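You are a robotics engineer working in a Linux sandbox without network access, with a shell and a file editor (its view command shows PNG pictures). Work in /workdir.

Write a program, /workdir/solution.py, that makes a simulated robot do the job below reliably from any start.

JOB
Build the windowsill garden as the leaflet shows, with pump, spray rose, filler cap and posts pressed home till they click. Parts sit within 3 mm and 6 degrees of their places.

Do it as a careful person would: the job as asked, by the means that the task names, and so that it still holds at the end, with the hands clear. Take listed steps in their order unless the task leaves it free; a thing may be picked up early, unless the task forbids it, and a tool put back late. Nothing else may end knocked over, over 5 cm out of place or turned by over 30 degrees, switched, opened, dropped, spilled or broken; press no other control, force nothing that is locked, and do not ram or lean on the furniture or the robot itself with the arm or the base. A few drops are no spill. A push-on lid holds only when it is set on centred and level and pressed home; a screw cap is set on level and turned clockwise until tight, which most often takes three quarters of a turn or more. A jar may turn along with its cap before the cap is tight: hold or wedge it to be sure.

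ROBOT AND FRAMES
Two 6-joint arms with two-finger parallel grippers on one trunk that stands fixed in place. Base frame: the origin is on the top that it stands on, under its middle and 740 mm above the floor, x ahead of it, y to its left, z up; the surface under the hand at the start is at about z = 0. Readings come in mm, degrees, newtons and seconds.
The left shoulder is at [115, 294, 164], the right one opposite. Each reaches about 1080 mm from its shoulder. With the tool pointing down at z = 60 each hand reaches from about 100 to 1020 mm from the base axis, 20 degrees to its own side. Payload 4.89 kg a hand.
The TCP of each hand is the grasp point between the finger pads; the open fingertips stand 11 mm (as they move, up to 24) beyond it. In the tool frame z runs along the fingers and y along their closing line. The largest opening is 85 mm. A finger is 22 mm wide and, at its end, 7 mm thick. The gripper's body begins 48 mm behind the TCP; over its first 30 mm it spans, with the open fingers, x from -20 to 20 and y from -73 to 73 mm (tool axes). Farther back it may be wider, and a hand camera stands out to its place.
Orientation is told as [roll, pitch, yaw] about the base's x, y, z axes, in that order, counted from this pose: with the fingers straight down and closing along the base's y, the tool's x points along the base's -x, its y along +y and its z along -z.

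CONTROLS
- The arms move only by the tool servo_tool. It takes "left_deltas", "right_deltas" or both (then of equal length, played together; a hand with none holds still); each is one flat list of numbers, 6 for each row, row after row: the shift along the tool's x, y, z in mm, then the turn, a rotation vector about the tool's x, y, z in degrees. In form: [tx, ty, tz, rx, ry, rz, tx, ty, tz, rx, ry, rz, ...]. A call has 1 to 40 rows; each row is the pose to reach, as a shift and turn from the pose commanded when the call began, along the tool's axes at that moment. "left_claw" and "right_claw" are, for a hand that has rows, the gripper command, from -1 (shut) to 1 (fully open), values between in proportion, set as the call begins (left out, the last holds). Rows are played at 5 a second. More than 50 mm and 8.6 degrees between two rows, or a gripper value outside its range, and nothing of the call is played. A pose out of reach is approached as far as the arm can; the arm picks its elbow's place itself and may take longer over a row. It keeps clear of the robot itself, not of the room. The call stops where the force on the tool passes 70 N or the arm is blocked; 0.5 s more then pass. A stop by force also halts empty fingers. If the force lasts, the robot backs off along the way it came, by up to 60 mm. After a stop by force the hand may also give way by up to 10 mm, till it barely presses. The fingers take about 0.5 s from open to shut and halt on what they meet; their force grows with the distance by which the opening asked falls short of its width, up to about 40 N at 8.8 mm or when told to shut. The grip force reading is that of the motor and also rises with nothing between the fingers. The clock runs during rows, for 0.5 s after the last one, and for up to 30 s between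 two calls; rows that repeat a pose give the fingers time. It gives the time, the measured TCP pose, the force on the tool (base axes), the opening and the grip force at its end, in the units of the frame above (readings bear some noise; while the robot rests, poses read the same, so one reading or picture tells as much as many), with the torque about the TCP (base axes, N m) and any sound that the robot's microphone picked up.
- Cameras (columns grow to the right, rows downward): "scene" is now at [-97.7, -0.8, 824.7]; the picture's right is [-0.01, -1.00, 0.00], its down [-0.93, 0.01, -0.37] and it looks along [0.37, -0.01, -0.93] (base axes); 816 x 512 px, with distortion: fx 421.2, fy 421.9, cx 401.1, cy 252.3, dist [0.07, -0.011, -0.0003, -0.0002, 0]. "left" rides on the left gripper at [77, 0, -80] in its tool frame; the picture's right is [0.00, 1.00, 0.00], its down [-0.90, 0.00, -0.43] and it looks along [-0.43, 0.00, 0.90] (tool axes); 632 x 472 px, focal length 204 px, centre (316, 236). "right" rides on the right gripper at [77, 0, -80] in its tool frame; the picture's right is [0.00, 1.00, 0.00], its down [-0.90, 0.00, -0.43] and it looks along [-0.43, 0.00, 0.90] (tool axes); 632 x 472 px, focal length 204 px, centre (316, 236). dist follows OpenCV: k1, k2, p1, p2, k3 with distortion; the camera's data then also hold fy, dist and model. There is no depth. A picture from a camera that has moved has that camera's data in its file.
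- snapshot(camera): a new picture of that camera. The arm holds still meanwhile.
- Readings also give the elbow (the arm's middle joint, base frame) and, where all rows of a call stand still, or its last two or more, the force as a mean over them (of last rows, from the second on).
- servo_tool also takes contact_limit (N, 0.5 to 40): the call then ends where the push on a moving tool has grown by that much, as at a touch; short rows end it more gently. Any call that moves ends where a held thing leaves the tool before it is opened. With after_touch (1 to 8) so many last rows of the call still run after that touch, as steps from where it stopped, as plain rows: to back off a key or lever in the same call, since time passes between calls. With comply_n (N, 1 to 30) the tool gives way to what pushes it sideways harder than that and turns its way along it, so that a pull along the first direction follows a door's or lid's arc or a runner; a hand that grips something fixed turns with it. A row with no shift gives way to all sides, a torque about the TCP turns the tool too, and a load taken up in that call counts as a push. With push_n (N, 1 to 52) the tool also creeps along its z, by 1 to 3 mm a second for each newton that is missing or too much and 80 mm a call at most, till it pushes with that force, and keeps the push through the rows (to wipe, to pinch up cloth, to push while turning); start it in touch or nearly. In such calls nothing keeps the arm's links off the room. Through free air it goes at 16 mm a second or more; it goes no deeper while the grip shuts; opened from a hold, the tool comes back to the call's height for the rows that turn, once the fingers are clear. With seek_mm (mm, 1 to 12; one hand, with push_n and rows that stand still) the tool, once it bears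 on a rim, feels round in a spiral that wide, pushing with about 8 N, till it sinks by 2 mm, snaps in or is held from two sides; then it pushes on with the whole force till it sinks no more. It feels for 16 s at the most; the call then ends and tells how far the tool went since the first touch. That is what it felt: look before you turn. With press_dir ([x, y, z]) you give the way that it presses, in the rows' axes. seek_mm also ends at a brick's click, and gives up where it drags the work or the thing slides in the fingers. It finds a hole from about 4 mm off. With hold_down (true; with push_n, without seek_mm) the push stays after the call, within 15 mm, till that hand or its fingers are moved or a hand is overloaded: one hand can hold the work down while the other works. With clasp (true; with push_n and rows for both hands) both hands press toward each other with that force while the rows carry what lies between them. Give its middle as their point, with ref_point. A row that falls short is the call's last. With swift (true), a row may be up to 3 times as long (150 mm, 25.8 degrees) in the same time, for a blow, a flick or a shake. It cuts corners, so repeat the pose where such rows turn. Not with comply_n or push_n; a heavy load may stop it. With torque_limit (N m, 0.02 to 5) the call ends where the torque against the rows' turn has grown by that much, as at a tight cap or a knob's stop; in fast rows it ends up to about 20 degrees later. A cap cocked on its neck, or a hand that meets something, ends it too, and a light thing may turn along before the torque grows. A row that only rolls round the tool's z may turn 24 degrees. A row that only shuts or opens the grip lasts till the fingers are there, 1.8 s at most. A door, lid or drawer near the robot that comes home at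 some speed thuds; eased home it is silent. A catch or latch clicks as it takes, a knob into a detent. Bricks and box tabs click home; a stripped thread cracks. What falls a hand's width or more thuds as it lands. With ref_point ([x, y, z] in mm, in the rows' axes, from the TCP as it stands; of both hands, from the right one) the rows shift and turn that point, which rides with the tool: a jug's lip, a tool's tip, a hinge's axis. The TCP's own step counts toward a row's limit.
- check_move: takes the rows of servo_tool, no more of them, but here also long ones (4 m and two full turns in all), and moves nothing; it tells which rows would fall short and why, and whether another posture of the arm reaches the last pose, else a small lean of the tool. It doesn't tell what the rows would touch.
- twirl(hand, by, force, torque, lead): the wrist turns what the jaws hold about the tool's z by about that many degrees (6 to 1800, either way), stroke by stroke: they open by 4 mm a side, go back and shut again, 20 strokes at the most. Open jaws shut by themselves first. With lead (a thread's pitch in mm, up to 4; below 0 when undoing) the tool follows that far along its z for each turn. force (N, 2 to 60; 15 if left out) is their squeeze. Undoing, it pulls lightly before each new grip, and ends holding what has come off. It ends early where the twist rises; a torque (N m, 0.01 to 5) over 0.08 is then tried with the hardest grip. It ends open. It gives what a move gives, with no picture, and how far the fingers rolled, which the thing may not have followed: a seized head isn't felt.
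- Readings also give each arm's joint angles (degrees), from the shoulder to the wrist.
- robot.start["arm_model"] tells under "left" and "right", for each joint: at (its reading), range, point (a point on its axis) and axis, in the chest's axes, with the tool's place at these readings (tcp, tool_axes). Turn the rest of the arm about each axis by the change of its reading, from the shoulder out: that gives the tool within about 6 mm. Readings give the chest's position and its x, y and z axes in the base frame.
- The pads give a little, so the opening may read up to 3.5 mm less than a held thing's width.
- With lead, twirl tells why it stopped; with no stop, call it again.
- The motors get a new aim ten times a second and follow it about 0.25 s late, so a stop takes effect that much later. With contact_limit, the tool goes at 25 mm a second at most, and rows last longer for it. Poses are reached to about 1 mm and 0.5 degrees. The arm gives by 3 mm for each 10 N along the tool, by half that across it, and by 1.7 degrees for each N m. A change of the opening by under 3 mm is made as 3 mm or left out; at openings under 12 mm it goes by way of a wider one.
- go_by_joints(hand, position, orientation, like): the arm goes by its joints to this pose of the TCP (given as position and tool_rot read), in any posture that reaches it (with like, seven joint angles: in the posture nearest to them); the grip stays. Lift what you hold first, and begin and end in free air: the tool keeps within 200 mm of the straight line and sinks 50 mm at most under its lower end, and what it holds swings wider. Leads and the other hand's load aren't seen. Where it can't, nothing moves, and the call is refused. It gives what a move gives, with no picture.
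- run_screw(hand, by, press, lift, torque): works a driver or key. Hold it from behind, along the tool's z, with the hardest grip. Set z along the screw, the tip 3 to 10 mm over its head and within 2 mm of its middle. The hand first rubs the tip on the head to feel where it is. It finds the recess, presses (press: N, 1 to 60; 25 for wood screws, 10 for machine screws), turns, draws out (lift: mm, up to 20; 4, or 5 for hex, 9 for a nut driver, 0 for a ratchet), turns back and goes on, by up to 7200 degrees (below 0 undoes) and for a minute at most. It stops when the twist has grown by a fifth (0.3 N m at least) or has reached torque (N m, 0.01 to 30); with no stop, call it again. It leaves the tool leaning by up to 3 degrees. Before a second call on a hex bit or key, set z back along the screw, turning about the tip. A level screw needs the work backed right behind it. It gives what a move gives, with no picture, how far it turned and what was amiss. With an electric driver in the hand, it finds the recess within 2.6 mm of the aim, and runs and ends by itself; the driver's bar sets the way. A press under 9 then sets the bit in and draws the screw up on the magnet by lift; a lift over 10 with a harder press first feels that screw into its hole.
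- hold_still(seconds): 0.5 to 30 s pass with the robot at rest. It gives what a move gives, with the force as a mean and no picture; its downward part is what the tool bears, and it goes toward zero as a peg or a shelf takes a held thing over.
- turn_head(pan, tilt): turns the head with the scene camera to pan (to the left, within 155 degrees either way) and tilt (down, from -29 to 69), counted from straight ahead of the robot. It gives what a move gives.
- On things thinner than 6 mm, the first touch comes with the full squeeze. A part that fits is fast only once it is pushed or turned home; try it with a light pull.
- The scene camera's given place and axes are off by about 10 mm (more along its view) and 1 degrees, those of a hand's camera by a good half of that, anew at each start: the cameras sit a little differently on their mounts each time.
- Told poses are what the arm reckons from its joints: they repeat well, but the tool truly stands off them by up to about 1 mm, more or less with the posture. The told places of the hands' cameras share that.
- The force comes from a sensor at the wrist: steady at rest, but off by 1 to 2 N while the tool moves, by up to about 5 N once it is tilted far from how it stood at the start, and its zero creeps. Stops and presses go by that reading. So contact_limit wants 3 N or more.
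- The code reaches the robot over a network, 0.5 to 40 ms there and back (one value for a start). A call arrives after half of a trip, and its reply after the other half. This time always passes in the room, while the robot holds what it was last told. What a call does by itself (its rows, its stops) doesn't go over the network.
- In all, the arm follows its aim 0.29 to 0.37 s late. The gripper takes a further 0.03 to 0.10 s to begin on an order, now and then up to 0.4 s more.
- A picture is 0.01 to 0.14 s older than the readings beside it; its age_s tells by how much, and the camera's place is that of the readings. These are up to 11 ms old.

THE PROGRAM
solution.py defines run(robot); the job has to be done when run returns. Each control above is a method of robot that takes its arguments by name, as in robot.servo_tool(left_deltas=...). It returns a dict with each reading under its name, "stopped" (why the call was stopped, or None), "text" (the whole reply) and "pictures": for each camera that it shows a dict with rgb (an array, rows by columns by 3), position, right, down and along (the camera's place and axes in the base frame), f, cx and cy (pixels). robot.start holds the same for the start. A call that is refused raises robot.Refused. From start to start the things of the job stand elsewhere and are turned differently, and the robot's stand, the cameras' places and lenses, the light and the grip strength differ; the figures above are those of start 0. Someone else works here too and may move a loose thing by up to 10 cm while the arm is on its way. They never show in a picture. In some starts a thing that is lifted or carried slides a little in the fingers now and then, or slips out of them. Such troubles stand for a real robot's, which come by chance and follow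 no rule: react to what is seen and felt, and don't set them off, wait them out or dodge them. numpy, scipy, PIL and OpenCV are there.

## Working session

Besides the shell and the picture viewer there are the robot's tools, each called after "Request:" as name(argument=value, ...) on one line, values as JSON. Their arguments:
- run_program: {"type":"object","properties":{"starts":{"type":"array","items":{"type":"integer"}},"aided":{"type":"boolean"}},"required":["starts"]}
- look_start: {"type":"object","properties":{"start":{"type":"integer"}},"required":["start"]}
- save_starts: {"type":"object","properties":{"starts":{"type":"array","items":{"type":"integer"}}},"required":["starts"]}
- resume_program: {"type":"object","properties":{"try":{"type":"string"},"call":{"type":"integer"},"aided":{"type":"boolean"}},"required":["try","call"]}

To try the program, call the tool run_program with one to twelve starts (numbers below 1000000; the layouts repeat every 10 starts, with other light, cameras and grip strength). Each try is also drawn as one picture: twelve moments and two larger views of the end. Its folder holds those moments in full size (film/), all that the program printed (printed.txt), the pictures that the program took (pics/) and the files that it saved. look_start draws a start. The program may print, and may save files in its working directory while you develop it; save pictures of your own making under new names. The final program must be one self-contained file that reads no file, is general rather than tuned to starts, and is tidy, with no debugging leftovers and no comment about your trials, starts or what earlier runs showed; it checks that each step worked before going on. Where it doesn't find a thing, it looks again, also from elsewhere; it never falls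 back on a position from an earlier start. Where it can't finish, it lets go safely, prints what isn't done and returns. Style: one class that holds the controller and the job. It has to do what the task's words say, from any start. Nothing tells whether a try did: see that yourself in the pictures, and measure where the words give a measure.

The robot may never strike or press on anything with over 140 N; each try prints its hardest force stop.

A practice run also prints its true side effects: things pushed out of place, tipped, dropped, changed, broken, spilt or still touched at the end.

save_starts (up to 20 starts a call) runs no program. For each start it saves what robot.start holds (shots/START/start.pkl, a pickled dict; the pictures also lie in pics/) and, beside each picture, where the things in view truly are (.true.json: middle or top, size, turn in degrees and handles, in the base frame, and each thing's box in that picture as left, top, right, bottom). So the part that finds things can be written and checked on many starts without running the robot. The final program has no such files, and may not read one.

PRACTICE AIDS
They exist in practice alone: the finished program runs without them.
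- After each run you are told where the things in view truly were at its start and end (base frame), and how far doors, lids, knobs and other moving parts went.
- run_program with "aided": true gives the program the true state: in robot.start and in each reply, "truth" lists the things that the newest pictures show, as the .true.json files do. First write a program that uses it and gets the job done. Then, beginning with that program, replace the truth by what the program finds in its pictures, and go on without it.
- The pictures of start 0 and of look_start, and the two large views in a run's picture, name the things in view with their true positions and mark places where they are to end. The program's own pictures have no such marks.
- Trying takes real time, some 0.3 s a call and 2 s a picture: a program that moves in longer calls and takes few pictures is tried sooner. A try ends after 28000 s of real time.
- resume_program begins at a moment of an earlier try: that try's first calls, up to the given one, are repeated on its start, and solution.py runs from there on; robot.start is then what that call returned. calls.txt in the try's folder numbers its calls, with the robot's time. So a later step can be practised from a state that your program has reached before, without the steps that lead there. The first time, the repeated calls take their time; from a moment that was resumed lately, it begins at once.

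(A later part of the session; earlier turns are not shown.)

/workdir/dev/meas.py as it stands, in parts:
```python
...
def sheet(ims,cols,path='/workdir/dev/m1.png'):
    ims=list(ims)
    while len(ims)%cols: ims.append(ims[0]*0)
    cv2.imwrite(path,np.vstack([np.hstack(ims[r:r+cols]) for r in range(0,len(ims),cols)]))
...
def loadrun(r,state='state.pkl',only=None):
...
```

```bash
cd /workdir/src && cat 60_grasp* 70_handle*; cat ../dev/meas.py ../dev/t10.py
```

```text
    # ------------------------------------------------------------------ choosing grasps

    @staticmethod
    def grasps(thing):
        """The ways to take a thing as it rests: its pose in the hand, the width, and the tool poses that give both."""
        pose, found = thing.pose, []
        for width, x, z, depth, axis in GRIPS[thing.kind]:
            if axis is not None and abs(pose[2, axis]) > 0.3:
                continue
            middle = carry(pose, [[x, 0, z]])[0]
            standing = axis is None and abs(pose[2, 2]) > 0.8
            closing = pose[:3, axis] if axis is not None else pose[:3, 1] if standing else np.cross(UP, pose[:3, 2])
            for flip in (0,) if standing else (0, 180):
                yaw = np.degrees(np.arctan2(closing[1], closing[0])) - 90 + flip
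                for pitch in (0, 15, -15, 30, -30, 42, -42, 52, -52, 62, -62):
                    sunk = depth * np.cos(np.radians(pitch)) + 11 * abs(np.sin(np.radians(pitch))) + 2.5 - middle[2]
                    if sunk > depth + 3:
                        continue
                    tool = (shift(*middle + max(sunk, 0) * UP) @ turn('z', yaw) @ turn('y', pitch) @ DOWNWARD
                            @ shift(z=depth - fingertip(width)))
                    held = inverse(tool) @ pose
                    if axis is None:
                        held = held @ turn('z', np.degrees(np.arctan2(-held[1, 0], held[1, 1])))
                    spins = np.arange(0, 360, 15) if standing else np.zeros(1)
                    found.append(SimpleNamespace(held=held, width=width, cost=abs(x) / 15 + max(sunk, 0) / 4,
                                                 tools=shift(*middle) @ turn('z', spins) @ shift(*-middle) @ tool))
        return found

    def effort(self, hand, tools, opening, blocks, beside):
        """How awkward each tool pose is to come down to; infinite where that can't be done."""
        costs = np.full(len(tools), np.inf)
        tilts = np.degrees(np.arccos(np.clip(-tools[:, 2, 2], -1, 1)))
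        joints = [self.postures(hand, shift(z=height) @ tools) for height in (0, 30, 60, HOVER)]
        kept = np.flatnonzero(np.isfinite(joints).all((0, 2)) & (tilts < 66))
        gaps = np.full(len(tools), np.inf)
        for level, margin in zip(joints, (1.0, 2.0, 3.0, 5.0)):
            if len(kept):
                gap = self.clearance(hand, level[kept], blocks, opening, floor=-20.0, beside=beside)
                gaps[kept] = np.minimum(gaps[kept], gap)
                kept = kept[gap > margin]
        if len(kept):
            room = np.minimum(joints[0] - JOINT_LOW, JOINT_HIGH - joints[0])[kept].min(1)
            low = self.clearance(hand, joints[0][kept], MAST, opening, beside=beside) < 1.0
            costs[kept] = np.where(low, np.inf, tilts[kept] / 12 + 16 / (gaps[kept] + 1) + 10 / (room + 4)
                                   + np.abs(joints[0][kept, 5]) / 300)
        return costs

    def spots(self, thing):
        """Free places near the tank where a thing can be set down for a new grip."""
        size = norm(thing.form.skin[:, :2]).max()
        places = self.free_places(40, size + 30, thing)
        blocks = self.solids(thing)
        room = distance_to_blocks(places + 20 * UP, blocks).min(1) - size
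        headroom = distance_to_blocks(places + 130 * UP, blocks).min(1)
        reach = np.min([np.abs(norm(places - carry(self.mirror(hand), [SHOULDER])[0] * [1, 1, 0]) - 520)
                        for hand in HANDS], 0)
        rim = (np.array([625, 476]) - np.abs(carry(inverse(self.table.pose), places)[:, :2])).min(1) - size
        cost = (norm(places - self.tank.pose[:3, 3]) / 150 + reach / 150 + 200 / room + 200 / np.maximum(headroom, 1)
                + 100 / np.maximum(rim, 1) + 3 * (norm(places - thing.pose[:3, 3]) < 60))
        chosen = []
        for place in places[cost.argsort()]:
            if len(chosen) < 5 and all(norm(place - other) > 100 for other in chosen):
                chosen.append(place)
        return chosen

    def destinations(self, thing, seat):
        """Groups of poses that a thing may be put in, each pose with a cost: its seat, or steps toward that."""
        groups = [] if seat is None else [(True, seat @ turn('z', np.arange(0, 360, SYMMETRY.get(thing.kind, 15))), 0.0)]
        flats = np.array([flat_poses(*place[:2], yaw) for place in self.spots(thing) for yaw in range(0, 360, 30)])
        if thing.kind != 'post' and len(flats):
            groups.append((False, flats, 7.0))
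        if thing.pose[2, 2] < 0.8 and len(flats):
            # A lying thing is best stood up when its top points toward an arm.
            lying = thing.pose if thing.pose[2, 2] > -0.8 else thing.form.stances[1]
            ends = flats @ shift(*-carry(lying, [thing.form.middle])[0, :2]) @ lying
            toward = np.array([SHOULDER[0], 0]) + np.sign(ends[:, 1, 3:]) * [0, -SHOULDER[1]] - ends[:, :2, 3]
            groups.append((False, ends, 22 - 4 * (ends[:, :2, 2] * toward).sum(1) / norm(toward)))
        return groups

    def choose(self, thing, seat):
        """The best way to bring a thing to its seat or a step nearer to that; None if there is none."""
        blocks, groups = self.obstacles(thing), self.destinations(thing, seat)
        best = SimpleNamespace(cost=np.inf)
        for beside, grasp, hand in product(PARKINGS, self.grasps(thing), HANDS):
            tilt = np.degrees(np.arccos(-grasp.tools[0, 2, 2]))
            start = grasp.cost + 3 * (beside is not PARKINGS[0]) + 0.5 * (not self.parked(self.other(hand)))
            if start + tilt / 12 + 1 > best.cost:
                continue
            picks = start + self.effort(hand, grasp.tools, grasp.width + PLAY, blocks, beside)
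            for seated, ends, extra in groups:
                upright = -grasp.held[2, 2] > np.cos(np.radians(SEAT_TILT.get(thing.kind, 2)))
                if picks.min() + np.min(extra) + 1 < best.cost and (upright or not seated):
                    puts = extra + self.effort(hand, ends @ inverse(grasp.held), grasp.width + RELEASE, blocks, beside)
                    if picks.min() + puts.min() < best.cost:
                        best = SimpleNamespace(cost=picks.min() + puts.min(), hand=hand, beside=beside, seated=seated,
                                               tool=grasp.tools[picks.argmin()], held=grasp.held, width=grasp.width,
                                               end=ends[puts.argmin()])
        return best if np.isfinite(best.cost) else None

    # ------------------------------------------------------------------ taking and placing

    def look(self, hand):
        """A picture for the work at hand; older ones are dropped, as things may have moved since."""
        self.views = self.views[-2:]
        return self.snap(hand)

    def confirm(self, thing, views):
        """Fits a loose thing to fresh pictures, and counts it as lost if they don't show it."""
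        pose, score = self.settle(views, thing.pose, thing.form, thing)
        if score < SURE - 0.1:
            self.lose(thing)
            return False
        thing.pose = pose
        return True

    def check_around(self, view, target):
        """Makes sure of the small parts near a place, and looks for those that have gone missing."""
        for thing in list(self.things):
            if (thing.kind in SMALL_PARTS and thing.seat is None and thing is not self.carried
                    and 1 < norm(thing.pose[:2, 3] - target[:2]) < 150 and self.witnesses([view], thing.pose, thing.form, thing)):
                self.confirm(thing, [view])
        if self.ghosts:
            places = self.free_places(5, 6)
            self.find_small(places[norm(places[:, :2] - target[:2]) < 220], SMALL_PARTS, False)

    def take(self, thing, plan):
        """Grips and lifts a thing; False if it is not where the plan has it, or doesn't come along."""
        hand, before, opening = plan.hand, thing.pose, plan.width + PLAY
        if not (self.park(self.other(hand), plan.beside) and self.travel(hand, shift(z=HOVER) @ plan.tool)):
            return False
        self.set_opening(hand, opening, 2)
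        self.views = []
        above = self.look(hand)
        self.check_around(above, thing.pose[:3, 3])
        if not self.confirm(thing, [above]):
            return False
        tool = thing.pose @ inverse(before) @ plan.tool
        if np.isinf(self.effort(hand, tool[None], opening, self.obstacles(thing), plan.beside)[0]):
            return False
        self.glide(hand, shift(z=HOVER - 10) @ tool)
        if self.glide(hand, tool, 10, contact_limit=5) or not self.confirm(thing, [above, self.look(hand)]):
            self.glide(hand, shift(z=HOVER) @ tool)
            return False
        tool = thing.pose @ inverse(before) @ plan.tool
        if norm(tool[:3, 3] - self.tool(hand)[:3, 3]) > 0.5:
            self.glide(hand, tool, 2)
        self.set_opening(hand, plan.width - SQUEEZE.get(thing.kind, 10), 5)
        self.carried = thing
        stopped = self.glide(hand, shift(z=12) @ tool, 4) or self.glide(hand, shift(z=HOVER) @ tool, 15)
        return not stopped and self.check_grip(thing, plan, self.look(hand))

    def check_grip(self, thing, plan, view):
        """Measures how a part sits in the fingers; False if it is not there."""
        expected = view.tool @ plan.held
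        pose, support = self.fit([view], expected, thing.form, (1.0, 1.0, 0.4, 0.5, 1.0, 0.5), (4, 2.5, 1.5), [thing], view.tool)
        plan.held = inverse(view.tool) @ pose
        thing.pose = pose
        return support > 0.35

    def register(self, view, host):
        """Fits the garden so far to a picture, so that it stands where this arm reckons it from here."""
        base = next((deck for deck in self.all_of('deck') if deck.seat is not None and host is not self.tank), self.tank)
        pose, support = self.fit([view], base.pose, base.form, (2, 2, 1, 0, 0, 1), (4, 2.5, 1.5), [base])
        change = pose @ inverse(base.pose)
        for thing in self.things:
            if thing.seat is not None:
                thing.pose = change @ thing.pose
        if host is not base:
            host.pose = self.fit([view], host.pose, host.form, (0.7, 0.7, 0, 0, 0, 0), (3, 1.5), [host])[0]
        return support > 0.4

    def carry_to(self, thing, plan):
        """Brings a held thing over the place it is to go."""
        load = np.c_[carry(plan.held, thing.form.skin), np.full(len(thing.form.skin), 2.0)]
        hovers = np.array([shift(z=height) @ plan.end @ inverse(plan.held) for height in range(25, 200, 5)])
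        joints = self.postures(plan.hand, hovers)
        hovers, joints = hovers[np.isfinite(joints).all(1)], joints[np.isfinite(joints).all(1)]
        if not len(hovers):
            return False
        gaps = self.clearance(plan.hand, joints, self.obstacles(), plan.width, load, PART_HEIGHT, plan.beside)
        return self.travel(plan.hand, hovers[np.minimum(gaps, TRAVEL_MARGIN + 2).argmax()], load)

    def let_go(self, thing, plan):
        hand = plan.hand
        thing.pose = self.tool(hand) @ plan.held
        self.set_opening(hand, plan.width + RELEASE, 4)
        self.carried = None
        self.glide(hand, shift(z=20) @ self.tool(hand), 7)
        self.glide(hand, shift(z=HOVER - 20) @ self.tool(hand))

    def set_down(self, thing, plan):
        """Sets a held thing on the table, for a new grip."""
        hand = plan.hand
        view = self.look(hand)
        self.check_around(view, plan.end[:3, 3])
        if not self.check_grip(thing, plan, view):
            return False
        tool = plan.end @ inverse(plan.held)
        self.glide(hand, shift(z=8) @ tool, 12)
        self.glide(hand, shift(z=-2) @ tool, 1.0, contact_limit=3)
        self.let_go(thing, plan)
        thing.pose = shift(*(thing.pose - plan.end)[:2, 3]) @ plan.end
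        return True

    def insert(self, thing, plan, host):
        """Lines a held part up with its seat and lowers it in; those that click are pressed home."""
        hand, seat = plan.hand, inverse(self.tank.pose) @ plan.end
        for height in (ENTRY[thing.kind] + 6, ENTRY[thing.kind] + 2.5):
            view = self.look(hand)
            if not (self.check_grip(thing, plan, view) and self.register(view, host)):
                return False
            end = host.pose @ inverse(host.seat) @ seat
            tool = end @ inverse(plan.held)
            self.glide(hand, shift(z=height) @ tool, 10)
        self.heard = ''
        self.glide(hand, shift(z=-3) @ tool, 2.0, contact_limit=5)
        left = (self.tool(hand) - tool)[2, 3]
        if thing.kind in CLICKING:
            for push in (10, 20, 35, 50):
                if 'click' not in self.heard:
                    self.play(hand, [self.tool(hand)] * 8, push_n=push)
        self.let_go(thing, plan)
        thing.seat = seat
        view = self.look(hand)
        thing.pose = end
        self.register(view, host)
        thing.pose, support = self.fit([view], thing.pose, thing.form, (2, 2, 2, 1, 1, 1), (4, 2.5, 1.5), [thing])
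        return True

    def install(self, kind, host_kind, place):
        """One step of the leaflet."""
        for _ in range(8):
            seat = self.tank.pose @ shift(*place)
            host = min(self.all_of(host_kind), key=lambda thing: norm(thing.pose[:3, 3] - seat[:3, 3]))
            if self.missing(kind) and kind in SMALL_PARTS:
                self.hunt([kind], True)
            loose = [thing for thing in self.all_of(kind) if thing.seat is None]
            options = [(plan, thing) for thing in loose for plan in [self.choose(thing, seat)] if plan]
            if not options:
                return False
            plan, thing = min(options, key=lambda option: option[0].cost)
            if not self.take(thing, plan):
                if self.carried:
                    return False
                continue
            if not self.carry_to(thing, plan):
                return False
            if plan.seated:
                return self.insert(thing, plan, host)
            if not self.set_down(thing, plan):
                return False
        return False
import sys; sys.path.insert(0,'/workdir/dev')
import garden as G, numpy as np, pickle, cv2
from garden import *
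NS=SimpleNamespace
def views_from_log(path,start):
    st=pickle.load(open(f'/workdir/shots/{start}/start.pkl','rb')); g=GardenBuilder(NS(start=st)); V=[]
    for l in pickle.load(open(path,'rb')):
        h=l['hand']; g.state=dict(st); g.state[h+'_position']=l['pos']; g.state[h+'_tool_rot']=l['rot']; g.state[h+'_joint angles']=l['q']
        V.append(g.make_view(h,l['pic']))
    return g,V
def draw(g,view,items,scale=3,pad=15,size=None,match=True):
    """crop around the items [(pose,form)] with the outline drawn"""
    ms=[g.match_edges(view,p,f,1.5) for p,f in items]; uv=np.concatenate([g.project(view,carry(p,m.points)) for (p,f),m in zip(items,ms)])
    if len(uv)==0: uv=np.array([[316.,236]])
    lo=np.maximum(uv.min(0)-pad,0).astype(int); hi=np.minimum(uv.max(0)+pad,[632,472]).astype(int)
    if size: scale=min(size[0]/(hi-lo)[0],size[1]/(hi-lo)[1])
    im=cv2.resize(view.rgb[lo[1]:hi[1],lo[0]:hi[0],::-1],None,fx=scale,fy=scale,interpolation=cv2.INTER_CUBIC); im=((im/255.)**0.75*255).astype(np.uint8)
    w=np.concatenate([m.weight*np.exp(-0.5*m.offset**2) for m in ms])
    for a,b in zip(uv,w): cv2.circle(im,tuple((((a-lo+0.5)*scale-0.5)*8).astype(int)),10,(255,0,0) if b>0.5 else (0,0,255),-1,cv2.LINE_AA,3)
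    im=im[::-1,::-1]
    if size:
        o=np.zeros((size[1],size[0],3),np.uint8); o[:im.shape[0],:im.shape[1]]=im[:size[1],:size[0]]; im=o
    return np.ascontiguousarray(im)
def sheet(ims,cols,path='/workdir/dev/m1.png'):
    ims=list(ims)
    while len(ims)%cols: ims.append(ims[0]*0)
    cv2.imwrite(path,np.vstack([np.hstack(ims[r:r+cols]) for r in range(0,len(ims),cols)]))
def joint(g,items,hands=(),reaches=(6,4,3,2,1.5,1.5),verbose=True):
    """items: dict(views, pose, make(dims)->form, dims, dsig, spread). Frees camera mounts of hands. dims are linearised numerically."""
    for reach in reaches:
        M=[]
        for it in items:
            d=np.array(it['dims'],float); f=it['make'](*d)
            for v in it['views']:
                m=g.match_edges(v,it['pose'],f,reach)
                if len(m.points)==0: continue
                eye=carry(inverse(it['pose']),[g.camera(v)[:3,3]])[0]
                def allpts(ff):
                    ff=NS(**vars(ff)); ff.blocks=np.array([drum(1,-900,-899)]); return g.outline(ff,eye)[:,:3]
                A=allpts(f); idx=norm(m.points[:,None]-A[None]).argmin(1); D=[]
                for k in range(len(d)):
                    for eps in (1e-3,-1e-3):
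                        e=d.copy(); e[k]+=eps; B=allpts(it['make'](*e))
                        if len(B)==len(A): break
                    D.append((B-A)[idx]/eps if len(B)==len(A) else 0*m.points)
                M.append((it,m,m.points.copy(),np.array(D).reshape(len(d),len(idx),3)))
        def unpack(x):
            k=0; mo={h:g.mount[h] for h in HANDS}; out={}
            for h in hands: mo[h]=g.mount[h]@twist(x[k:k+6]*[10,10,10,1,1,1]); k+=6
            for it in items:
                fr=shift(*it['pose'][:3,3]); n=len(it['dims'])
                out[id(it)]=(fr@twist(x[k:k+6]*it['spread'])@inverse(fr)@it['pose'],x[k+6:k+6+n]*it['dsig']); k+=6+n
            return mo,out
        def res(x):
            mo,out=unpack(x); r=[x]
            for it,m,P,D in M:
                pose,dd=out[id(it)]; m.points=P+np.tensordot(dd,D,1); r.append(g.misfit(m,pose,m.view.told@mo[m.view.hand],0.3*reach))
            return np.concatenate(r)
        x=least_squares(res,np.zeros(6*len(hands)+sum(6+len(it['dims']) for it in items)),max_nfev=15).x
        mo,out=unpack(x); g.mount=mo
        for it in items: it['pose'],dd=out[id(it)]; it['dims']=np.array(it['dims'])+dd
    if verbose:
        for h in hands: print(h,untwist(g.mount[h]).round(2))
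        for it in items: print(it['name'],it['pose'][:3,3].round(1),round(heading(it['pose']),2),np.round(it['dims'],2))
def load(path):
    d=pickle.load(open(path,'rb')); st=dict(d['state']); st['pictures']={}
    g=GardenBuilder(NS(start=st)); g.saved=d
    return g,d['views']
def truth(V):
    T={}
    for v in V:
        for t in (v.truth or []): T[(t['name'],round(t['centre'][0]/8),round(t['centre'][1]/8))]=t
    return list(T.values())
def ortho(g,V,frame,xr,yr,step,z=0,best=True):
    X,Y=np.meshgrid(np.arange(*xr,step),np.arange(*yr,step)[::-1]); P=carry(frame,np.c_[X.ravel(),Y.ravel(),np.full(X.size,z)]).reshape(X.shape+(3,))
    acc=np.zeros(X.shape+(3,)); W=np.zeros(X.shape)
    for v in V:
        px=g.project(v,P); ok=g.uncovered(v,px); d=P-g.camera(v)[:3,3]; w=ok*(300/norm(d))**8
        acc+=g.sample(v.rgb,px)*w[...,None]; W+=w
    return ((acc/np.maximum(W,1e-12)[...,None]/255)**0.8*255).astype(np.uint8)[:,:,::-1].copy()
import glob
def run_dir(r): return r if '/' in str(r) else sorted(glob.glob(f'/workdir/runs/{r}*'))[0]
def loadrun(r,state='state.pkl',only=None):
    import harness
    r=run_dir(r); V=[]; f=open(r+'/views.seq','rb'); P=sorted([p for p in glob.glob(r+'/pics/*.png') if '/000_' not in p],key=lambda p:int(p.split('/')[-1].split('_')[0]))
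    while True:
        try: d=pickle.load(f)
        except EOFError: break
        v=NS(**d)
        if only is None or only(v): v.rgb=cv2.imread(P[len(V)])[:,:,::-1].copy()
        V.append(v)
    d=pickle.load(open(r+'/'+state,'rb')); g=GardenBuilder(NS(start=d['state'])); harness.restore(g,d)
    return g,V
from meas import *
import harness,time
def world(s):
    d=pickle.load(open(f'world{s}.pkl','rb')); g=GardenBuilder(NS(start=d['state'])); harness.restore(g,d); return g
if __name__=='__main__':
  for s in map(int,sys.argv[1:]):
    g=world(s); out=[]; t0=time.time()
    for kind,host,P in STEPS:
        seat=g.tank.pose@shift(*P)
        for k in range(4):
            L=sorted([t for t in g.all_of(kind) if t.seat is None],key=lambda t:norm(t.pose[:2,3]-[60,0])); c=None
            for t in L:
                c=g.choose(t,seat)
                if c: break
                out.append(f'NONE-{kind}{t.pose[:2,3].round()}')
            if not c: L[0].pose=seat; L[0].seat=seat; break
            tl=np.degrees(np.arccos(-c.tool[2,2]))
            out.append(f"{kind[:3]}{'' if c.seated else '>'}{c.hand[0].upper()}{c.cost:.0f}"+(f't{tl:.0f}' if tl>1 else '')+('' if c.beside[0]==PARKED[0] else f'p{c.beside[0]:.0f}'))
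            t.pose=c.end
            if c.seated: t.seat=seat; break
    print(s,*out,f'{time.time()-t0:.0f}s',flush=True)
```

Request:
run_program(starts=[3,0], aided=true)

```text
start 3: the program ran to its end; ended at 291 s after 125 calls; force stops 0; side effects: none; picture: runs/010_start3/film.png
truly, at the start (base frame, mm): planting deck middle [540.0, -395.0, 16.0], turned 87.0 degrees; slotted basket middle [774.0, 102.0, 23.0], turned 49.0 degrees; cress pod middle [842.0, -139.0, 32.0], turned -28.0 degrees; growing dome middle [341.0, 90.0, 22.0], turned -111.0 degrees; slotted basket middle [1011.0, -18.0, 23.0], turned 178.0 degrees; cress pod middle [911.0, -131.0, 32.0], turned 60.0 degrees; growing dome middle [416.0, 6.0, 22.0], turned -100.0 degrees; slotted basket middle [756.0, -182.0, 23.0], turned -164.0 degrees; cress pod middle [1002.0, -132.0, 32.0], turned 124.0 degrees; growing dome middle [348.0, -333.0, 22.0], turned -149.0 degrees; slotted basket middle [903.0, 162.0, 23.0], turned 108.0 degrees; cress pod middle [760.0, -28.0, 32.0], turned -153.0 degrees; growing dome middle [7.0, -117.0, 22.0], turned 18.0 degrees; dipstick middle [403.0, -254.0, 35.0], turned 91.0 degrees; lamp bar middle [119.0, -171.0, 8.0], turned -96.0 degrees; small pump middle [524.0, 79.0, 16.0], turned 45.0 degrees
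truly, at the end (base frame, mm): planting deck middle [540.0, -395.0, 16.0], turned 87.0 degrees; slotted basket middle [774.0, 102.0, 23.0], turned 49.0 degrees; cress pod middle [842.0, -139.0, 32.0], turned -28.0 degrees; growing dome middle [341.0, 90.0, 22.0], turned -111.0 degrees; slotted basket middle [1011.0, -18.0, 23.0], turned 178.0 degrees; cress pod middle [911.0, -131.0, 32.0], turned 60.0 degrees; growing dome middle [416.0, 6.0, 22.0], turned -100.0 degrees; slotted basket middle [756.0, -182.0, 23.0], turned -164.0 degrees; cress pod middle [1002.0, -132.0, 32.0], turned 124.0 degrees; growing dome middle [348.0, -333.0, 22.0], turned -149.0 degrees; slotted basket middle [903.0, 162.0, 23.0], turned 108.0 degrees; cress pod middle [760.0, -28.0, 32.0], turned -153.0 degrees; growing dome middle [7.0, -117.0, 22.0], turned 18.0 degrees; dipstick middle [403.0, -254.0, 35.0], turned 91.0 degrees; lamp bar middle [119.0, -171.0, 8.0], turned -96.0 degrees; small pump middle [540.0, -140.0, 27.0], turned 1.0 degrees
survey True sim 177s real 215s cpu 51s mem 457MB calls 62 pics 24 []
FAILED step 1 ('rose', 'pump', (0, 0, 31))
sim 291s real 362s cpu 55s mem 457MB calls 125 pics 39

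start 0: the program ran to its end; ended at 302 s after 92 calls; force stops 0; side effects: sill pot4 is still touched; picture: runs/010_start0/film.png
truly, at the start (base frame, mm): planting deck middle [363.0, -183.0, 16.0], turned -127.0 degrees; slotted basket middle [300.0, 443.0, 23.0], turned -37.0 degrees; cress pod middle [511.0, 323.0, 32.0], turned 44.0 degrees; growing dome middle [233.0, 376.0, 22.0], turned 19.0 degrees; slotted basket middle [568.0, 579.0, 23.0], turned 11.0 degrees; cress pod middle [404.0, 333.0, 32.0], turned -10.0 degrees; growing dome middle [79.0, 174.0, 22.0], turned 120.0 degrees; slotted basket middle [589.0, 418.0, 23.0], turned 68.0 degrees; cress pod middle [178.0, 261.0, 32.0], turned 117.0 degrees; growing dome middle [72.0, 59.0, 22.0], turned -138.0 degrees; slotted basket middle [619.0, 327.0, 23.0], turned -3.0 degrees; cress pod middle [508.0, 205.0, 32.0], turned -52.0 degrees; growing dome middle [183.0, -126.0, 22.0], turned 21.0 degrees; dipstick middle [300.0, 268.0, 35.0], turned 13.0 degrees; lamp bar middle [-76.0, -142.0, 8.0], turned -48.0 degrees; small pump middle [484.0, 41.0, 16.0], turned -137.0 degrees
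truly, at the end (base frame, mm): planting deck middle [363.0, -183.0, 16.0], turned -127.0 degrees; slotted basket middle [300.0, 443.0, 23.0], turned -37.0 degrees; cress pod middle [511.0, 323.0, 32.0], turned 44.0 degrees; growing dome middle [233.0, 376.0, 22.0], turned 19.0 degrees; slotted basket middle [568.0, 579.0, 23.0], turned 11.0 degrees; cress pod middle [404.0, 333.0, 32.0], turned -10.0 degrees; growing dome middle [79.0, 174.0, 22.0], turned 120.0 degrees; slotted basket middle [589.0, 418.0, 23.0], turned 68.0 degrees; cress pod middle [178.0, 261.0, 32.0], turned 117.0 degrees; growing dome middle [72.0, 59.0, 22.0], turned -138.0 degrees; slotted basket middle [616.0, 325.0, 118.0], turned -3.0 degrees; cress pod middle [508.0, 205.0, 32.0], turned -52.0 degrees; growing dome middle [183.0, -126.0, 22.0], turned 21.0 degrees; dipstick middle [300.0, 268.0, 35.0], turned 13.0 degrees; lamp bar middle [-76.0, -142.0, 8.0], turned -48.0 degrees; small pump middle [484.0, 41.0, 16.0], turned -137.0 degrees
survey True sim 275s real 329s cpu 63s mem 502MB calls 80 pics 33 ['basket']
FAILED step 0 ('pump', 'tank', (0, 0, 3))
sim 302s real 366s cpu 64s mem 502MB calls 92 pics 36
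```

```bash
cd /workdir/runs && sed -n '/STEP 0/,$p' 010_start3/log.txt | cut -c1-260; echo ======; cat 010_start0/log.txt | cut -c1-220
```

```text
[62 t177] STEP 0 pump tank (0, 0, 3)
[64 t190]       play l 2 58.0 {} err [ 0.   0.  -0.1] F [1.14 0.58 2.03] gap 58.5 0.0  
[65 t190]         fit dome (v24) moved [-0.6  -0.52  0.  ] [0. 0. 0.] sup 0.62
[65 t190]       confirm <dome [415.2   5.    0. ]> (v24) -> True
[65 t190]         fit pump (v24) moved [ 0.51 -0.38  0.  ] [-0.   0.  -1.8] sup 0.77
[65 t190]       confirm <pump [510.   92.4  16. ]> (v24) -> True
[67 t195]       play l 10 None {'contact_limit': 5} err [ 0.24 -0.45  0.01] F [0.8 0.4 2.4] gap 58.5 0.0  
[68 t195]         fit pump (v24 v25) moved [-0.13  0.12  0.  ] [-0.   -0.    0.03] sup 0.77
[68 t195]       confirm <pump [509.9  92.5  16. ]> (v24 v25) -> True
[70 t198]       play l 5 34 {} err [ 0.1 -0.1  0.2] F [0.54 0.36 3.06] gap 44.0 34.8  
[73 t202]         fit pump (v26) moved [-0.16 -0.52  0.57] [ 0.04  0.75 -0.15] sup 0.86
[73 t202]       check_grip <pump [509.2  93.6 110.6]> [left c16.1 relay w44 held[-10.5  -0.6 -28.9  30.3  30.4  86.4] end[687. 296.   0.]] v26 -> True
[73 t202]     take <pump [509.2  93.6 110.6]> [left c16.1 relay w44 held[-10.5  -0.6 -28.9  30.3  30.4  86.4] end[687. 296.   0.]] -> True
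[74 t208]       play l 29 None {} err [ 0.4  -1.12  1.49] F [-0.5  1.  -0.7] gap 44.0 35.1  
[74 t208]     carry_to <pump [509.2  93.6 110.6]> [left c16.1 relay w44 held[-10.5  -0.6 -28.9  30.3  30.4  86.4] end[687. 296.   0.]] -> True
[75 t208]         fit pump (v27) moved [0.05 0.13 0.04] [ 0.09 -0.26 -0.18] sup 0.87
[75 t208]       check_grip <pump [687.6 295.2  86.4]> [left c16.1 relay w44 held[-10.5  -0.5 -29.   30.   30.3  86.6] end[687. 296.   0.]] v27 -> True
[77 t213]       play l 11 None {'contact_limit': 3} err [-0.58  0.25  2.69] F [-0.3  1.   0.4] gap 44.0 35.5 stopped in row 11 (left hand): the force on the tool changed by as much as was asked; the commanded pose now lies on the row's line, as far along as th
[78 t215]       play l 4 52.0 {} err [-0.1 -0.1  0. ] F [-0.33  0.93 -0.1 ] gap 52.1 0.0  
[80 t218]     set_down <pump [686.5 296.4   0. ]> [left c16.1 relay w44 held[-10.5  -0.5 -29.   30.   30.3  86.6] end[687. 296.   0.]] -> True
[82 t222]       play l 2 58.0 {} err [0. 0. 0.] F [ 0.56  0.75 -0.11] gap 58.0 0.2  
[83 t222]         fit pump (v28) moved [ 0.22 -0.49  0.  ] [ 0.    0.   -0.04] sup 0.78
[83 t222]       confirm <pump [686.7 295.9   0. ]> (v28) -> True
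[85 t227]       play l 10 None {'contact_limit': 5} err [0.   0.49 0.02] F [0.3 0.8 0.2] gap 58.0 0.1  
[86 t227]         fit pump (v28 v29) moved [0.23 0.02 0.  ] [ 0.   0.  -0.8] sup 0.74
[86 t227]       confirm <pump [686.9 295.9   0. ]> (v28 v29) -> True
[88 t230]       play l 5 34 {} err [0.  0.  0.1] F [0.15 0.28 0.6 ] gap 44.0 36.7  
[91 t234]         fit pump (v30) moved [-0.62 -0.63  0.88] [ 0.51  0.48 -0.04] sup 0.64
[91 t234]       check_grip <pump [687.3 295.   94.2]> [left c2.3 seat w44 held[  0.5  -0.8 -33.   -0.    0.8  90. ] end[ 540. -141.    3.]] v30 -> True
[91 t234]     take <pump [687.3 295.   94.2]> [left c2.3 seat w44 held[  0.5  -0.8 -33.   -0.    0.8  90. ] end[ 540. -141.    3.]] -> True
[92 t238]       play l 17 None {} err [-0.85  0.28 -1.26] F [ 0.5  0.5 -0.8] gap 44.0 36.5  
[92 t238]     carry_to <pump [687.3 295.   94.2]> [left c2.3 seat w44 held[  0.5  -0.8 -33.   -0.    0.8  90. ] end[ 540. -141.    3.]] -> True
[93 t238]         fit pump (v31) moved [-0.68  0.52  0.54] [ 0.1  -0.86  0.14] sup 0.76
[93 t238]       check_grip <pump [ 539.4 -141.2   81.2]> [left c2.3 seat w44 held[  1.4  -0.3 -33.5  -0.8   0.2  89.9] end[ 540. -141.    3.]] v31 -> True
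[93 t238]         fit tank (v31) moved [-0.22  0.4   0.19] [0.   0.   0.19] sup 0.73
[93 t238]       register v31 <tank [ 539.7 -140.3    0.2]> -> True
[95 t240]         fit pump (v32) moved [ 0.18 -0.26  0.24] [ 0.31  0.54 -0.4 ] sup 0.66
[95 t240]       check_grip <pump [ 539.6 -140.    12.8]> [left c2.3 seat w44 held[  1.1  -0.6 -33.7  -0.6   0.8  90.3] end[ 540. -141.    3.]] v32 -> True
[95 t240]         fit tank (v32) moved [ 0.02  0.46 -0.35] [ 0.    0.   -0.19] sup 0.52
[95 t240]       register v32 <tank [ 539.5 -139.8   -0.2]> -> True
[97 t242]       play l 6 None {'contact_limit': 5} err [ 0.36 -0.38  8.61] F [-0.1  0.   0.3] gap 44.0 36.6 stopped in row 4 (left hand): the force on the tool changed by as much as was asked; the commanded pose now lies on the row's line, as far along as the 
[98 t244]       play l 8 None {'push_n': 10} err [ 0.1 -0.1 -0.1] F [-2.13  1.82  8.24] gap 44.0 36.7  
[99 t247]       play l 8 None {'push_n': 20} err [ 0.1 -0.3 -0.2] F [-4.38  2.83 18.22] gap 44.0 37.4  
[100 t249]       play l 8 None {'push_n': 35} err [-0.1 -1.6 -3.3] F [-7.01  1.15 30.97] gap 44.0 37.0  
[101 t251]       play l 8 None {'push_n': 50} err [ 0.4 -0.4 -4.2] F [-9.84  2.88 45.22] gap 44.0 36.8  
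[102 t254]       play l 4 52.0 {} err [-0.3 -0.3  0.4] F [ 0.03  0.48 -0.07] gap 52.1 0.1  
[103 t256]       play l 4 None {} err [ -0.3   2.7 -24.9] F [-0.2  0.4 -0.2] gap 52.4 0.2  
[105 t258]         fit tank (v33) moved [-0.02 -0.44  0.31] [0.   0.   0.09] sup 0.7
[105 t258]       register v33 <tank [ 539.6 -140.2    0.2]> -> True
[105 t258]       fit pump (v33) moved [-0.89 -0.91  1.29] [ 0.12 -0.01  1.32] sup 0.6
[105 t258]     insert <pump [ 538.7 -141.1    4.4]> [left c2.3 seat w44 held[  1.1  -0.6 -33.7  -0.6   0.8  90.3] end[ 540. -141.    3.]] <tank [ 539.6 -140.2    0.2]> -> True
[105 t258]   install pump tank (0 0 3) -> True
[105 t258] STEP 1 rose pump (0, 0, 31)
[107 t263]       play l 2 42.0 {} err [ 0.   0.  -0.1] F [-0.09  0.43 -0.59] gap 42.3 0.1  
[108 t263]         fit basket (v34) moved [-0.29 -0.31  0.  ] [0. 0. 0.] sup 0.7
[108 t263]       confirm <basket [902.5 161.9   0. ]> (v34) -> True
[108 t263]         fit basket (v34) moved [ 0.09 -0.42  0.  ] [0. 0. 0.] sup 0.71
[108 t263]       confirm <basket [773.3 101.7   0. ]> (v34) -> True
[108 t263]         fit basket (v34) moved [-0.55 -0.16  0.  ] [0. 0. 0.] sup 0.67
[108 t263]       confirm <basket [1010.6  -19.     0. ]> (v34) -> True
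[108 t263]         fit pod (v34) moved [ 0.39 -0.62  0.  ] [0. 0. 0.] sup 0.6
[108 t263]       confirm <pod [760.  -27.9   0. ]> (v34) -> True
[108 t263]         fit rose (v34) moved [ 0.86 -0.02  0.  ] [0. 0. 0.] sup 0.8
[108 t263]       confirm <rose [879.   36.5   0. ]> (v34) -> True
[110 t268]       play l 10 None {'contact_limit': 5} err [ 0.29 -0.3  -0.26] F [ 0.1  0.4 -0.5] gap 42.3 0.1  
[111 t268]         fit rose (v34 v35) moved [ 0.53 -0.02  0.  ] [0. 0. 0.] sup 0.8
[111 t268]       confirm <rose [879.6  36.5   0. ]> (v34 v35) -> True
[112 t270]       play l 5 18 {} err [0.  0.  0.3] F [ 0.21  0.38 -0.01] gap 27.7 40.1  
[115 t274]         fit rose (v36) moved [ 0.01 -0.12 -0.37] [-0.03  0.02  0.01] sup 0.86
[115 t274]       check_grip <rose [879.3  36.3  96.2]> [left c11.0 relay w28 held[ -5.1  -0.1 -33.3   0.   15.   -0. ] end[646. 217.   0.]] v36 -> True
[115 t274]     take <rose [879.3  36.3  96.2]> [left c11.0 relay w28 held[ -5.1  -0.1 -33.3   0.   15.   -0. ] end[646. 217.   0.]] -> True
[116 t277]       play l 12 None {} err [-0.56 -0.63 -1.5 ] F [ 0.2  0.3 -0.2] gap 27.7 40.6  
[116 t277]     carry_to <rose [879.3  36.3  96.2]> [left c11.0 relay w28 held[ -5.1  -0.1 -33.3   0.   15.   -0. ] end[646. 217.   0.]] -> True
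[117 t277]         fit rose (v37) moved [-0.11 -0.66 -0.29] [-0.07 -0.1   0.02] sup 0.83
[117 t277]       check_grip <rose [645.2 215.6  83.8]> [left c11.0 relay w28 held[ -4.9  -0.7 -33.    0.1  14.9  -0. ] end[646. 217.   0.]] v37 -> True
[118 t279]       play l 8 None {} err [0.03 0.1  9.  ] F [-0.1  0.1 -0.3] gap 17.6 0.0 stopped in row 7 (left hand): the held thing left the tool; the commanded pose is now the measured one 
[119 t284]       play l 21 None {'contact_limit': 3} err [-0.07 -0.4   0.5 ] F [ 0.3  0.3 -0.2] gap 17.6 0.1  
[120 t285]       play l 4 36.0 {} err [-0.1  0.  -0.1] F [ 0.14  0.19 -0.28] gap 36.4 0.1  
[122 t288]     set_down <rose [645.4 216.7   0. ]> [left c11.0 relay w28 held[ -4.9  -0.7 -33.    0.1  14.9  -0. ] end[646. 217.   0.]] -> True
[124 t291]       play l 2 42.0 {} err [0. 0. 0.] F [ 0.45  0.27 -0.6 ] gap 42.3 0.1  
[125 t291]         fit rose (v38) moved [ 2.7  -0.06  0.  ] [0. 0. 0.] sup 0.27
[125 t291]         lose <rose [645.4 216.7   0. ]> -> None
[125 t291]       confirm <rose [645.4 216.7   0. ]> (v38) -> False
[125 t291]     take <rose [645.4 216.7   0. ]> [left c2.3 seat w28 held[  0.    0.  -34.4   0.    0.    0. ] end[ 540. -140.   31.]] -> False
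[125 t291]       find_small arr(36268, 3) (rose) True -> ()
[125 t291]     hunt (rose) True -> True
[125 t291]   install rose pump (0 0 31) -> False
======
[22 t43]   find_workplace -> True
[22 t43]   find_large holder -> <holder [100.7 -74.    0. ]>
[24 t69]   look_at [321.3  90.9  50. ] 220 (right) (<tank [321.3  90.9   0. ]>) -> v8
[26 t74]   look_at [321.3  90.9  50. ] 220 (right) (<tank [321.3  90.9   0. ]>) -> v9
[28 t79]   look_at [321.3  90.9  50. ] 220 (right) (<tank [321.3  90.9   0. ]>) -> v10
[30 t83]   look_at [321.3  90.9  50. ] 220 (right) (<tank [321.3  90.9   0. ]>) -> v11
[32 t90]   look_at [ 362.8 -182.7   15. ] 220 (right) (<deck [ 362.8 -182.7    0. ]>) -> v12
[34 t100]     play l 25 None {} err [-1.44 -0.74  0.13] F [-0.3 -2.1 -2.9] gap 85.1 0.0  
[35 t100]   look_at [321.3  90.9  50. ] 220 (left) (<tank [321.3  90.9   0. ]>) -> v13
[37 t102]   look_at [321.3  90.9  50. ] 220 (left) (<tank [321.3  90.9   0. ]>) -> v14
[39 t110]   look_at [321.3  90.9  50. ] 220 (left) (<tank [321.3  90.9   0. ]>) -> v15
[41 t114]   look_at [321.3  90.9  50. ] 220 (left) (<tank [321.3  90.9   0. ]>) -> v16
[43 t118]   look_at [ 362.8 -182.7   15. ] 220 (left) (<deck [ 362.8 -182.7    0. ]>) -> v17
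[43 t118]   find_large bar -> <bar [ -77.3 -142.3    0. ]>
[43 t118]     find_small arr(36922, 3) (rose dipstick cap pod basket pump) False -> ([619.2 327.2  30. ] [568.3 579.4  30. ] [589.1 417.6  30. ] [299.8 447.7  30. ] [511.5 323.7  29.5] [404.  472.5   8.8])
[46 t148]     look_at [508.  204.8  29.5] 230 -> v18
[48 t154]     look_at [299.8 447.7  30. ] 230 -> v19
[50 t158]     look_at [568.3 579.4  30. ] 230 -> v20
[50 t158]     find_small arr(36240, 3) (rose dipstick cap pod basket pump) False -> ([452.6 254.   15.1] [477.7  42.3  30. ])
[51 t170]       play l 28 None {} err [ 0.3  -1.13 -1.65] F [ 0.3 -0.6  0. ] gap 85.1 0.1  
[52 t170]     look_at [477.7  42.3  30. ] 230 -> v21
[54 t178]     look_at [452.6 254.   15.1] 230 -> v22
[54 t178]     find_small arr(35828, 3) (rose dipstick cap pod basket pump) False -> ([481.2  36.1  30. ])
[56 t183]     look_at [481.2  36.1  30. ] 230 -> v23
[56 t183]     find_small arr(35798, 3) (rose dipstick cap pod basket pump) False -> ([484.   39.4  30. ])
[58 t187]     look_at [484.   39.4  30. ] 230 -> v24
[58 t187]     find_small arr(35798, 3) (rose dipstick cap pod basket pump) False -> ([484.   39.4  30. ])
[60 t194]     look_at [-293.4  145.6   20. ] 330 -> v25
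[60 t194]     find_small arr(35798, 3) (rose dipstick cap pod basket pump) False -> ([484.   39.4  30. ])
[62 t209]       play l 56 None {} err [-0.72 -0.85 -1.63] F [ 0.8 -0.5  0. ] gap 85.1 0.1  
[63 t209]     look_at [357.1 769.7  20. ] 330 -> v26
[63 t209]     find_small arr(35798, 3) (rose dipstick cap pod basket pump) False -> ([484.   39.4  30. ])
[66 t221]     look_at [-168.8  384.3   20. ] 330 -> v27
[66 t221]     find_small arr(35798, 3) (rose dipstick cap pod basket pump) False -> ([484.   39.4  30. ])
[67 t231]       play l 38 None {} err [-0.4  -1.71 -0.42] F [ 0.3  0.  -0.2] gap 85.1 0.0  
[69 t236]     look_at [-108.8 -223.1   20. ] 330 -> v28
[69 t236]     find_small arr(35798, 3) (rose dipstick cap pod basket pump) False -> ([484.   39.4  30. ])
[70 t243]       play r 25 None {} err [-1.03 -0.48  1.03] F [ 2.  -0.6 -0.4] gap 85.1 0.2  
[71 t243]     look_at [-325.9  183.5   20. ] 330 -> v29
[71 t243]     find_small arr(35798, 3) (rose dipstick cap pod basket pump) False -> ([-509.3  126.7   30. ])
[73 t247]     look_at [-509.3  126.7   30. ] 230 -> v30
[73 t247]     find_small arr(35798, 3) (rose dipstick cap pod basket pump) False -> ([484.   39.4  30. ])
[77 t262]     look_at [134.8 644.8  20. ] 330 -> v31
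[77 t262]     find_small arr(35798, 3) (rose dipstick cap pod basket pump) False -> ([484.   39.4  30. ])
[80 t275]     look_at [ 162.5 -385.6   20. ] 330 -> v32
[80 t275]   hunt (rose dipstick cap pod basket pump) -> False
[80 t275] STEP 0 pump tank (0, 0, 3)
[83 t290]       play l 2 58.0 {} err [0. 0. 0.] F [ 0.58 -0.06 -0.05] gap 58.5 0.0  
[84 t290]         fit pod (v33) moved [-0.22  0.16  0.  ] [0. 0. 0.] sup 0.81
[84 t290]       confirm <pod [511.  323.1   0. ]> (v33) -> True
[84 t290]         fit basket (v33) moved [-0.11 -0.06  0.  ] [0. 0. 0.] sup 0.62
[84 t290]       confirm <basket [589.  417.3   0. ]> (v33) -> True
[84 t290]         fit pump (v33) moved [1.  0.7 0. ] [-0.  -0.  -1.2] sup 0.47
[84 t290]       confirm <pump [605.9 349.   16. ]> (v33) -> True
[86 t296]       play l 10 None {'contact_limit': 5} err [ 0.34 -0.16 -0.38] F [ 0.9 -0.3  0.4] gap 58.5 0.0  
[87 t296]         fit pump (v33 v34) moved [ 1.72 -0.97  0.  ] [ 0.    0.   -0.45] sup 0.4
[87 t296]       confirm <pump [607.8 348.1  16. ]> (v33 v34) -> True
[89 t299]       play l 5 34 {} err [0.1 0.  0.4] F [ 0.55 -0.11  0.16] gap 48.4 39.5  
[92 t302]         fit pump (v35) moved [ 1.25 -0.51 -0.2 ] [ 0.1   0.79 -0.26] sup 0.34
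[92 t302]       check_grip <pump [608.3 346.9 111.1]> [left c20.0 relay w44 held[ 15.7  -0.4 -15.1  68.7 -68.6 -69.4] end[-375.  112.   16.]] v35 -> False
[92 t302]     take <pump [608.3 346.9 111.1]> [left c20.0 relay w44 held[ 15.7  -0.4 -15.1  68.7 -68.6 -69.4] end[-375.  112.   16.]] -> False
[92 t302]   install pump tank (0 0 3) -> False
```

View /workdir/runs/010_start3/film.png

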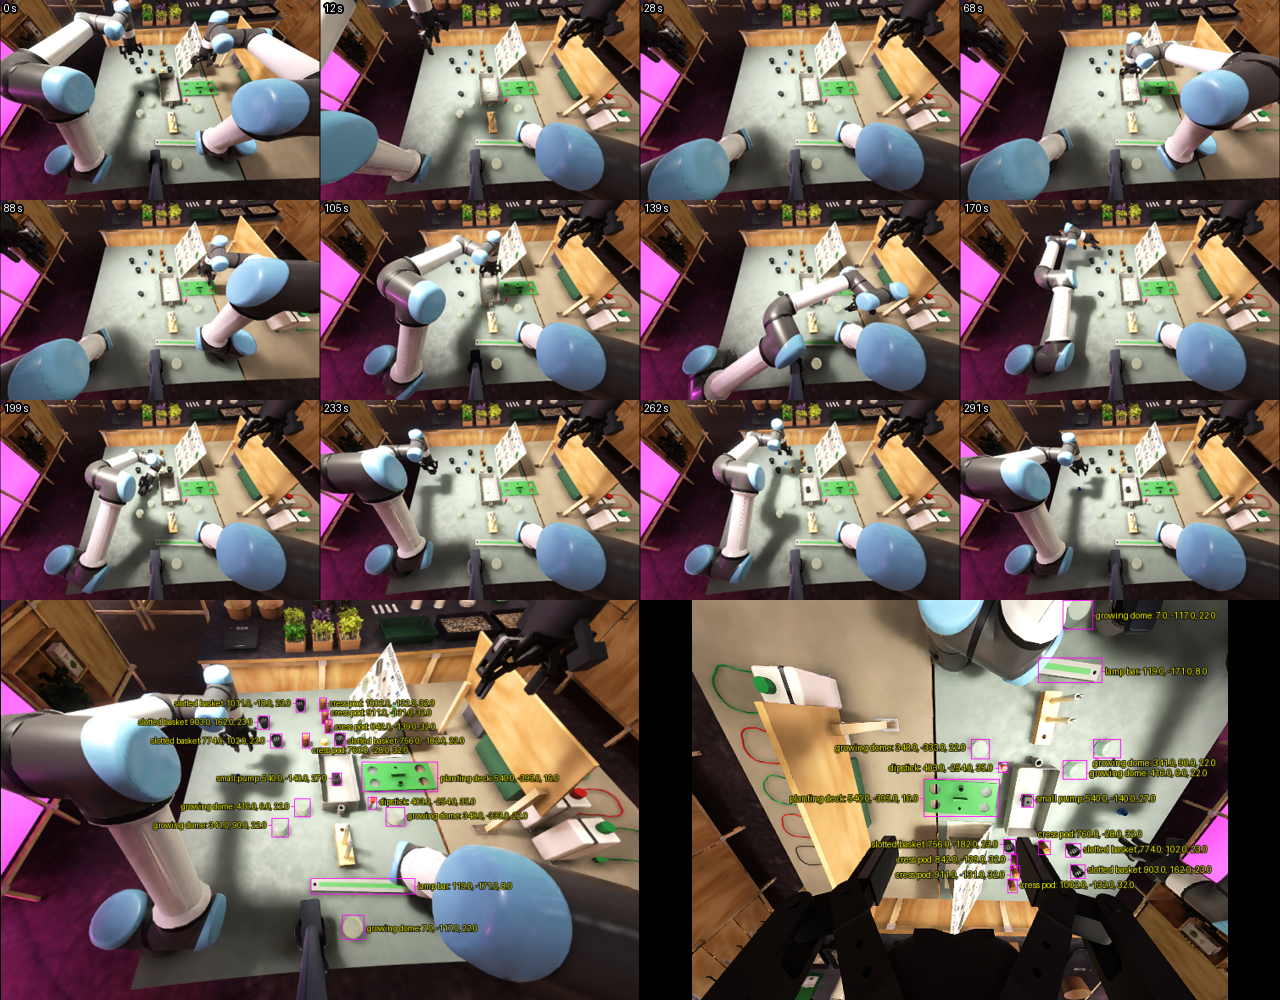

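```bash
cd /workdir/runs/010_start3 && awk '/^# (97|98|99|100|101|103|118) /{p=1} /^# (102|104|119) /{p=0} p' replies.txt | grep -v -e '^right' -e 'chest' -e 'head pan' -e elbow | cut -c1-420
```

```text
# 97 servo_tool {'left_deltas': (6, [0.455, -0.387, 9.711, -0.222, -0.248, -0.032]), 'contact_limit': 5} 
 time: 242.3
left_position: [539.9, -139.0, 42.2]
left_tool_rot: [0.7, 0.1, -91.5]
left_ft_force: [-0.1, 0.0, 0.3]
left_ft_torque: [-0.04, -0.01, 0.01]
left_finger_gap: 44.0
left_gripper_force: 36.6
left_joint angles: [39.1, 41.9, 0.0, 78.2, 120.6, 90.5, -52.4]
left joints allow a turn about the tool's z of: [120.0, -220.0]
stopped in row 4 (left hand): the force on the tool changed by as much as was asked; the commanded pose now lies on the row's line, as far along as the tool got
# 98 servo_tool {'left_deltas': (8, [0.0, -0.0, 0.0, -0.0, -0.0, 0.0]), 'push_n': 10} 
 time: 244.5
left_position: [540.0, -139.1, 42.1]
left_tool_rot: [0.6, 0.4, -91.5]
left_ft_force: [-2.3, 2.0, 8.6]
left_mean force: [-2.13, 1.82, 8.24]
left_ft_torque: [0.13, 0.15, 0.03]
left_finger_gap: 44.0
left_gripper_force: 36.7
left_joint angles: [39.1, 42.0, 0.0, 77.9, 120.2, 90.7, -52.4]
left joints allow a turn about the tool's z of: [120.0, -220.0]
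# 99 servo_tool {'left_deltas': (8, [-0.0, 0.0, 0.0, 0.0, -0.0, -0.0]), 'push_n': 20} 
 time: 246.8
left_position: [540.1, -139.4, 41.9]
left_tool_rot: [0.5, 0.6, -91.4]
left_ft_force: [-4.9, 3.4, 20.4]
left_mean force: [-4.38, 2.83, 18.22]
left_ft_torque: [0.37, 0.28, 0.05]
left_finger_gap: 44.0
left_gripper_force: 37.4
left_joint angles: [39.2, 42.2, 0.0, 77.6, 119.8, 90.8, -52.2]
left joints allow a turn about the tool's z of: [120.0, -220.0]
# 100 servo_tool {'left_deltas': (8, [0.0, 0.0, 0.0, -0.0, 0.0, -0.0]), 'push_n': 35} 
 time: 249.0
left_position: [540.0, -141.0, 38.6]
left_tool_rot: [0.8, -0.4, -91.5]
left_ft_force: [-8.3, 2.8, 34.4]
left_mean force: [-7.01, 1.15, 30.97]
left_ft_torque: [0.06, 0.45, 0.04]
left_finger_gap: 44.0
left_gripper_force: 37.0
left_joint angles: [39.1, 42.2, 0.0, 78.4, 121.4, 90.2, -52.4]
left joints allow a turn about the tool's z of: [120.0, -220.0]
# 101 servo_tool {'left_deltas': (8, [0.0, 0.0, 0.0, -0.0, -0.0, 0.0]), 'push_n': 50} 
 time: 251.2
left_position: [540.4, -141.4, 34.4]
left_tool_rot: [0.3, -0.5, -91.5]
left_ft_force: [-10.2, 2.6, 48.7]
left_mean force: [-9.84, 2.88, 45.22]
left_ft_torque: [0.12, 0.86, 0.06]
left_finger_gap: 44.0
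left_gripper_force: 36.8
left_joint angles: [38.9, 42.7, 0.0, 78.3, 121.5, 89.7, -52.5]
left joints allow a turn about the tool's z of: [120.0, -220.0]
# 103 servo_tool {'left_deltas': (4, [-0.209, 0.105, -19.999, 0.0, 0.0, 0.0])} 
 time: 255.8
left_position: [539.8, -139.0, 29.9]
left_tool_rot: [1.0, -0.2, -91.8]
left_ft_force: [-0.2, 0.4, -0.2]
left_ft_torque: [-0.06, 0.03, 0.0]
left_finger_gap: 52.4
left_gripper_force: 0.2
left_joint angles: [39.0, 42.6, 0.0, 79.2, 122.8, 90.4, -52.7]
left joints allow a turn about the tool's z of: [120.0, -220.0]
# 118 servo_tool {'left_deltas': (8, [19.316, 1.812, 73.29, -0.194, 0.285, 0.358])} 
 time: 278.7
left_position: [641.9, 217.9, 50.2]
left_tool_rot: [0.1, -14.6, -0.2]
left_ft_force: [-0.1, 0.1, -0.3]
left_ft_torque: [-0.03, -0.04, 0.0]
left_finger_gap: 17.6
left_gripper_force: 0.0
left_joint angles: [7.3, 25.2, 0.0, 112.3, 152.0, 91.9, 6.9]
left joints allow a turn about the tool's z of: [180.0, -160.0]
stopped in row 7 (left hand): the held thing left the tool; the commanded pose is now the measured one
```

```bash
cd /workdir/dev && cat > t11.py <<'E'
from meas import *
g,V=loadrun('010_start3')
ims=[]
for i in (30,31,32,33,36,37,38):
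    v=V[i]; im=v.rgb[120:400,176:456,::-1]; ims.append(cv2.resize(im[::-1,::-1],None,fx=1.5,fy=1.5,interpolation=cv2.INTER_CUBIC))
sheet(ims,4)
for t in V[33].truth:
    if 'pump' in t['name'] or 'tank' in t['name']: print(t)
for t in V[38].truth:
    if 'rose' in t['name']: print(t)
E
python3 t11.py
```

```text
{'name': 'small pump', 'centre': [540.0, -140.0, 27.0], 'size': [44.0, 32.0, 40.0], 'yaw': 1.0, 'tilt': 0, 'foot_top_z': [7.0, 47.0]}
```

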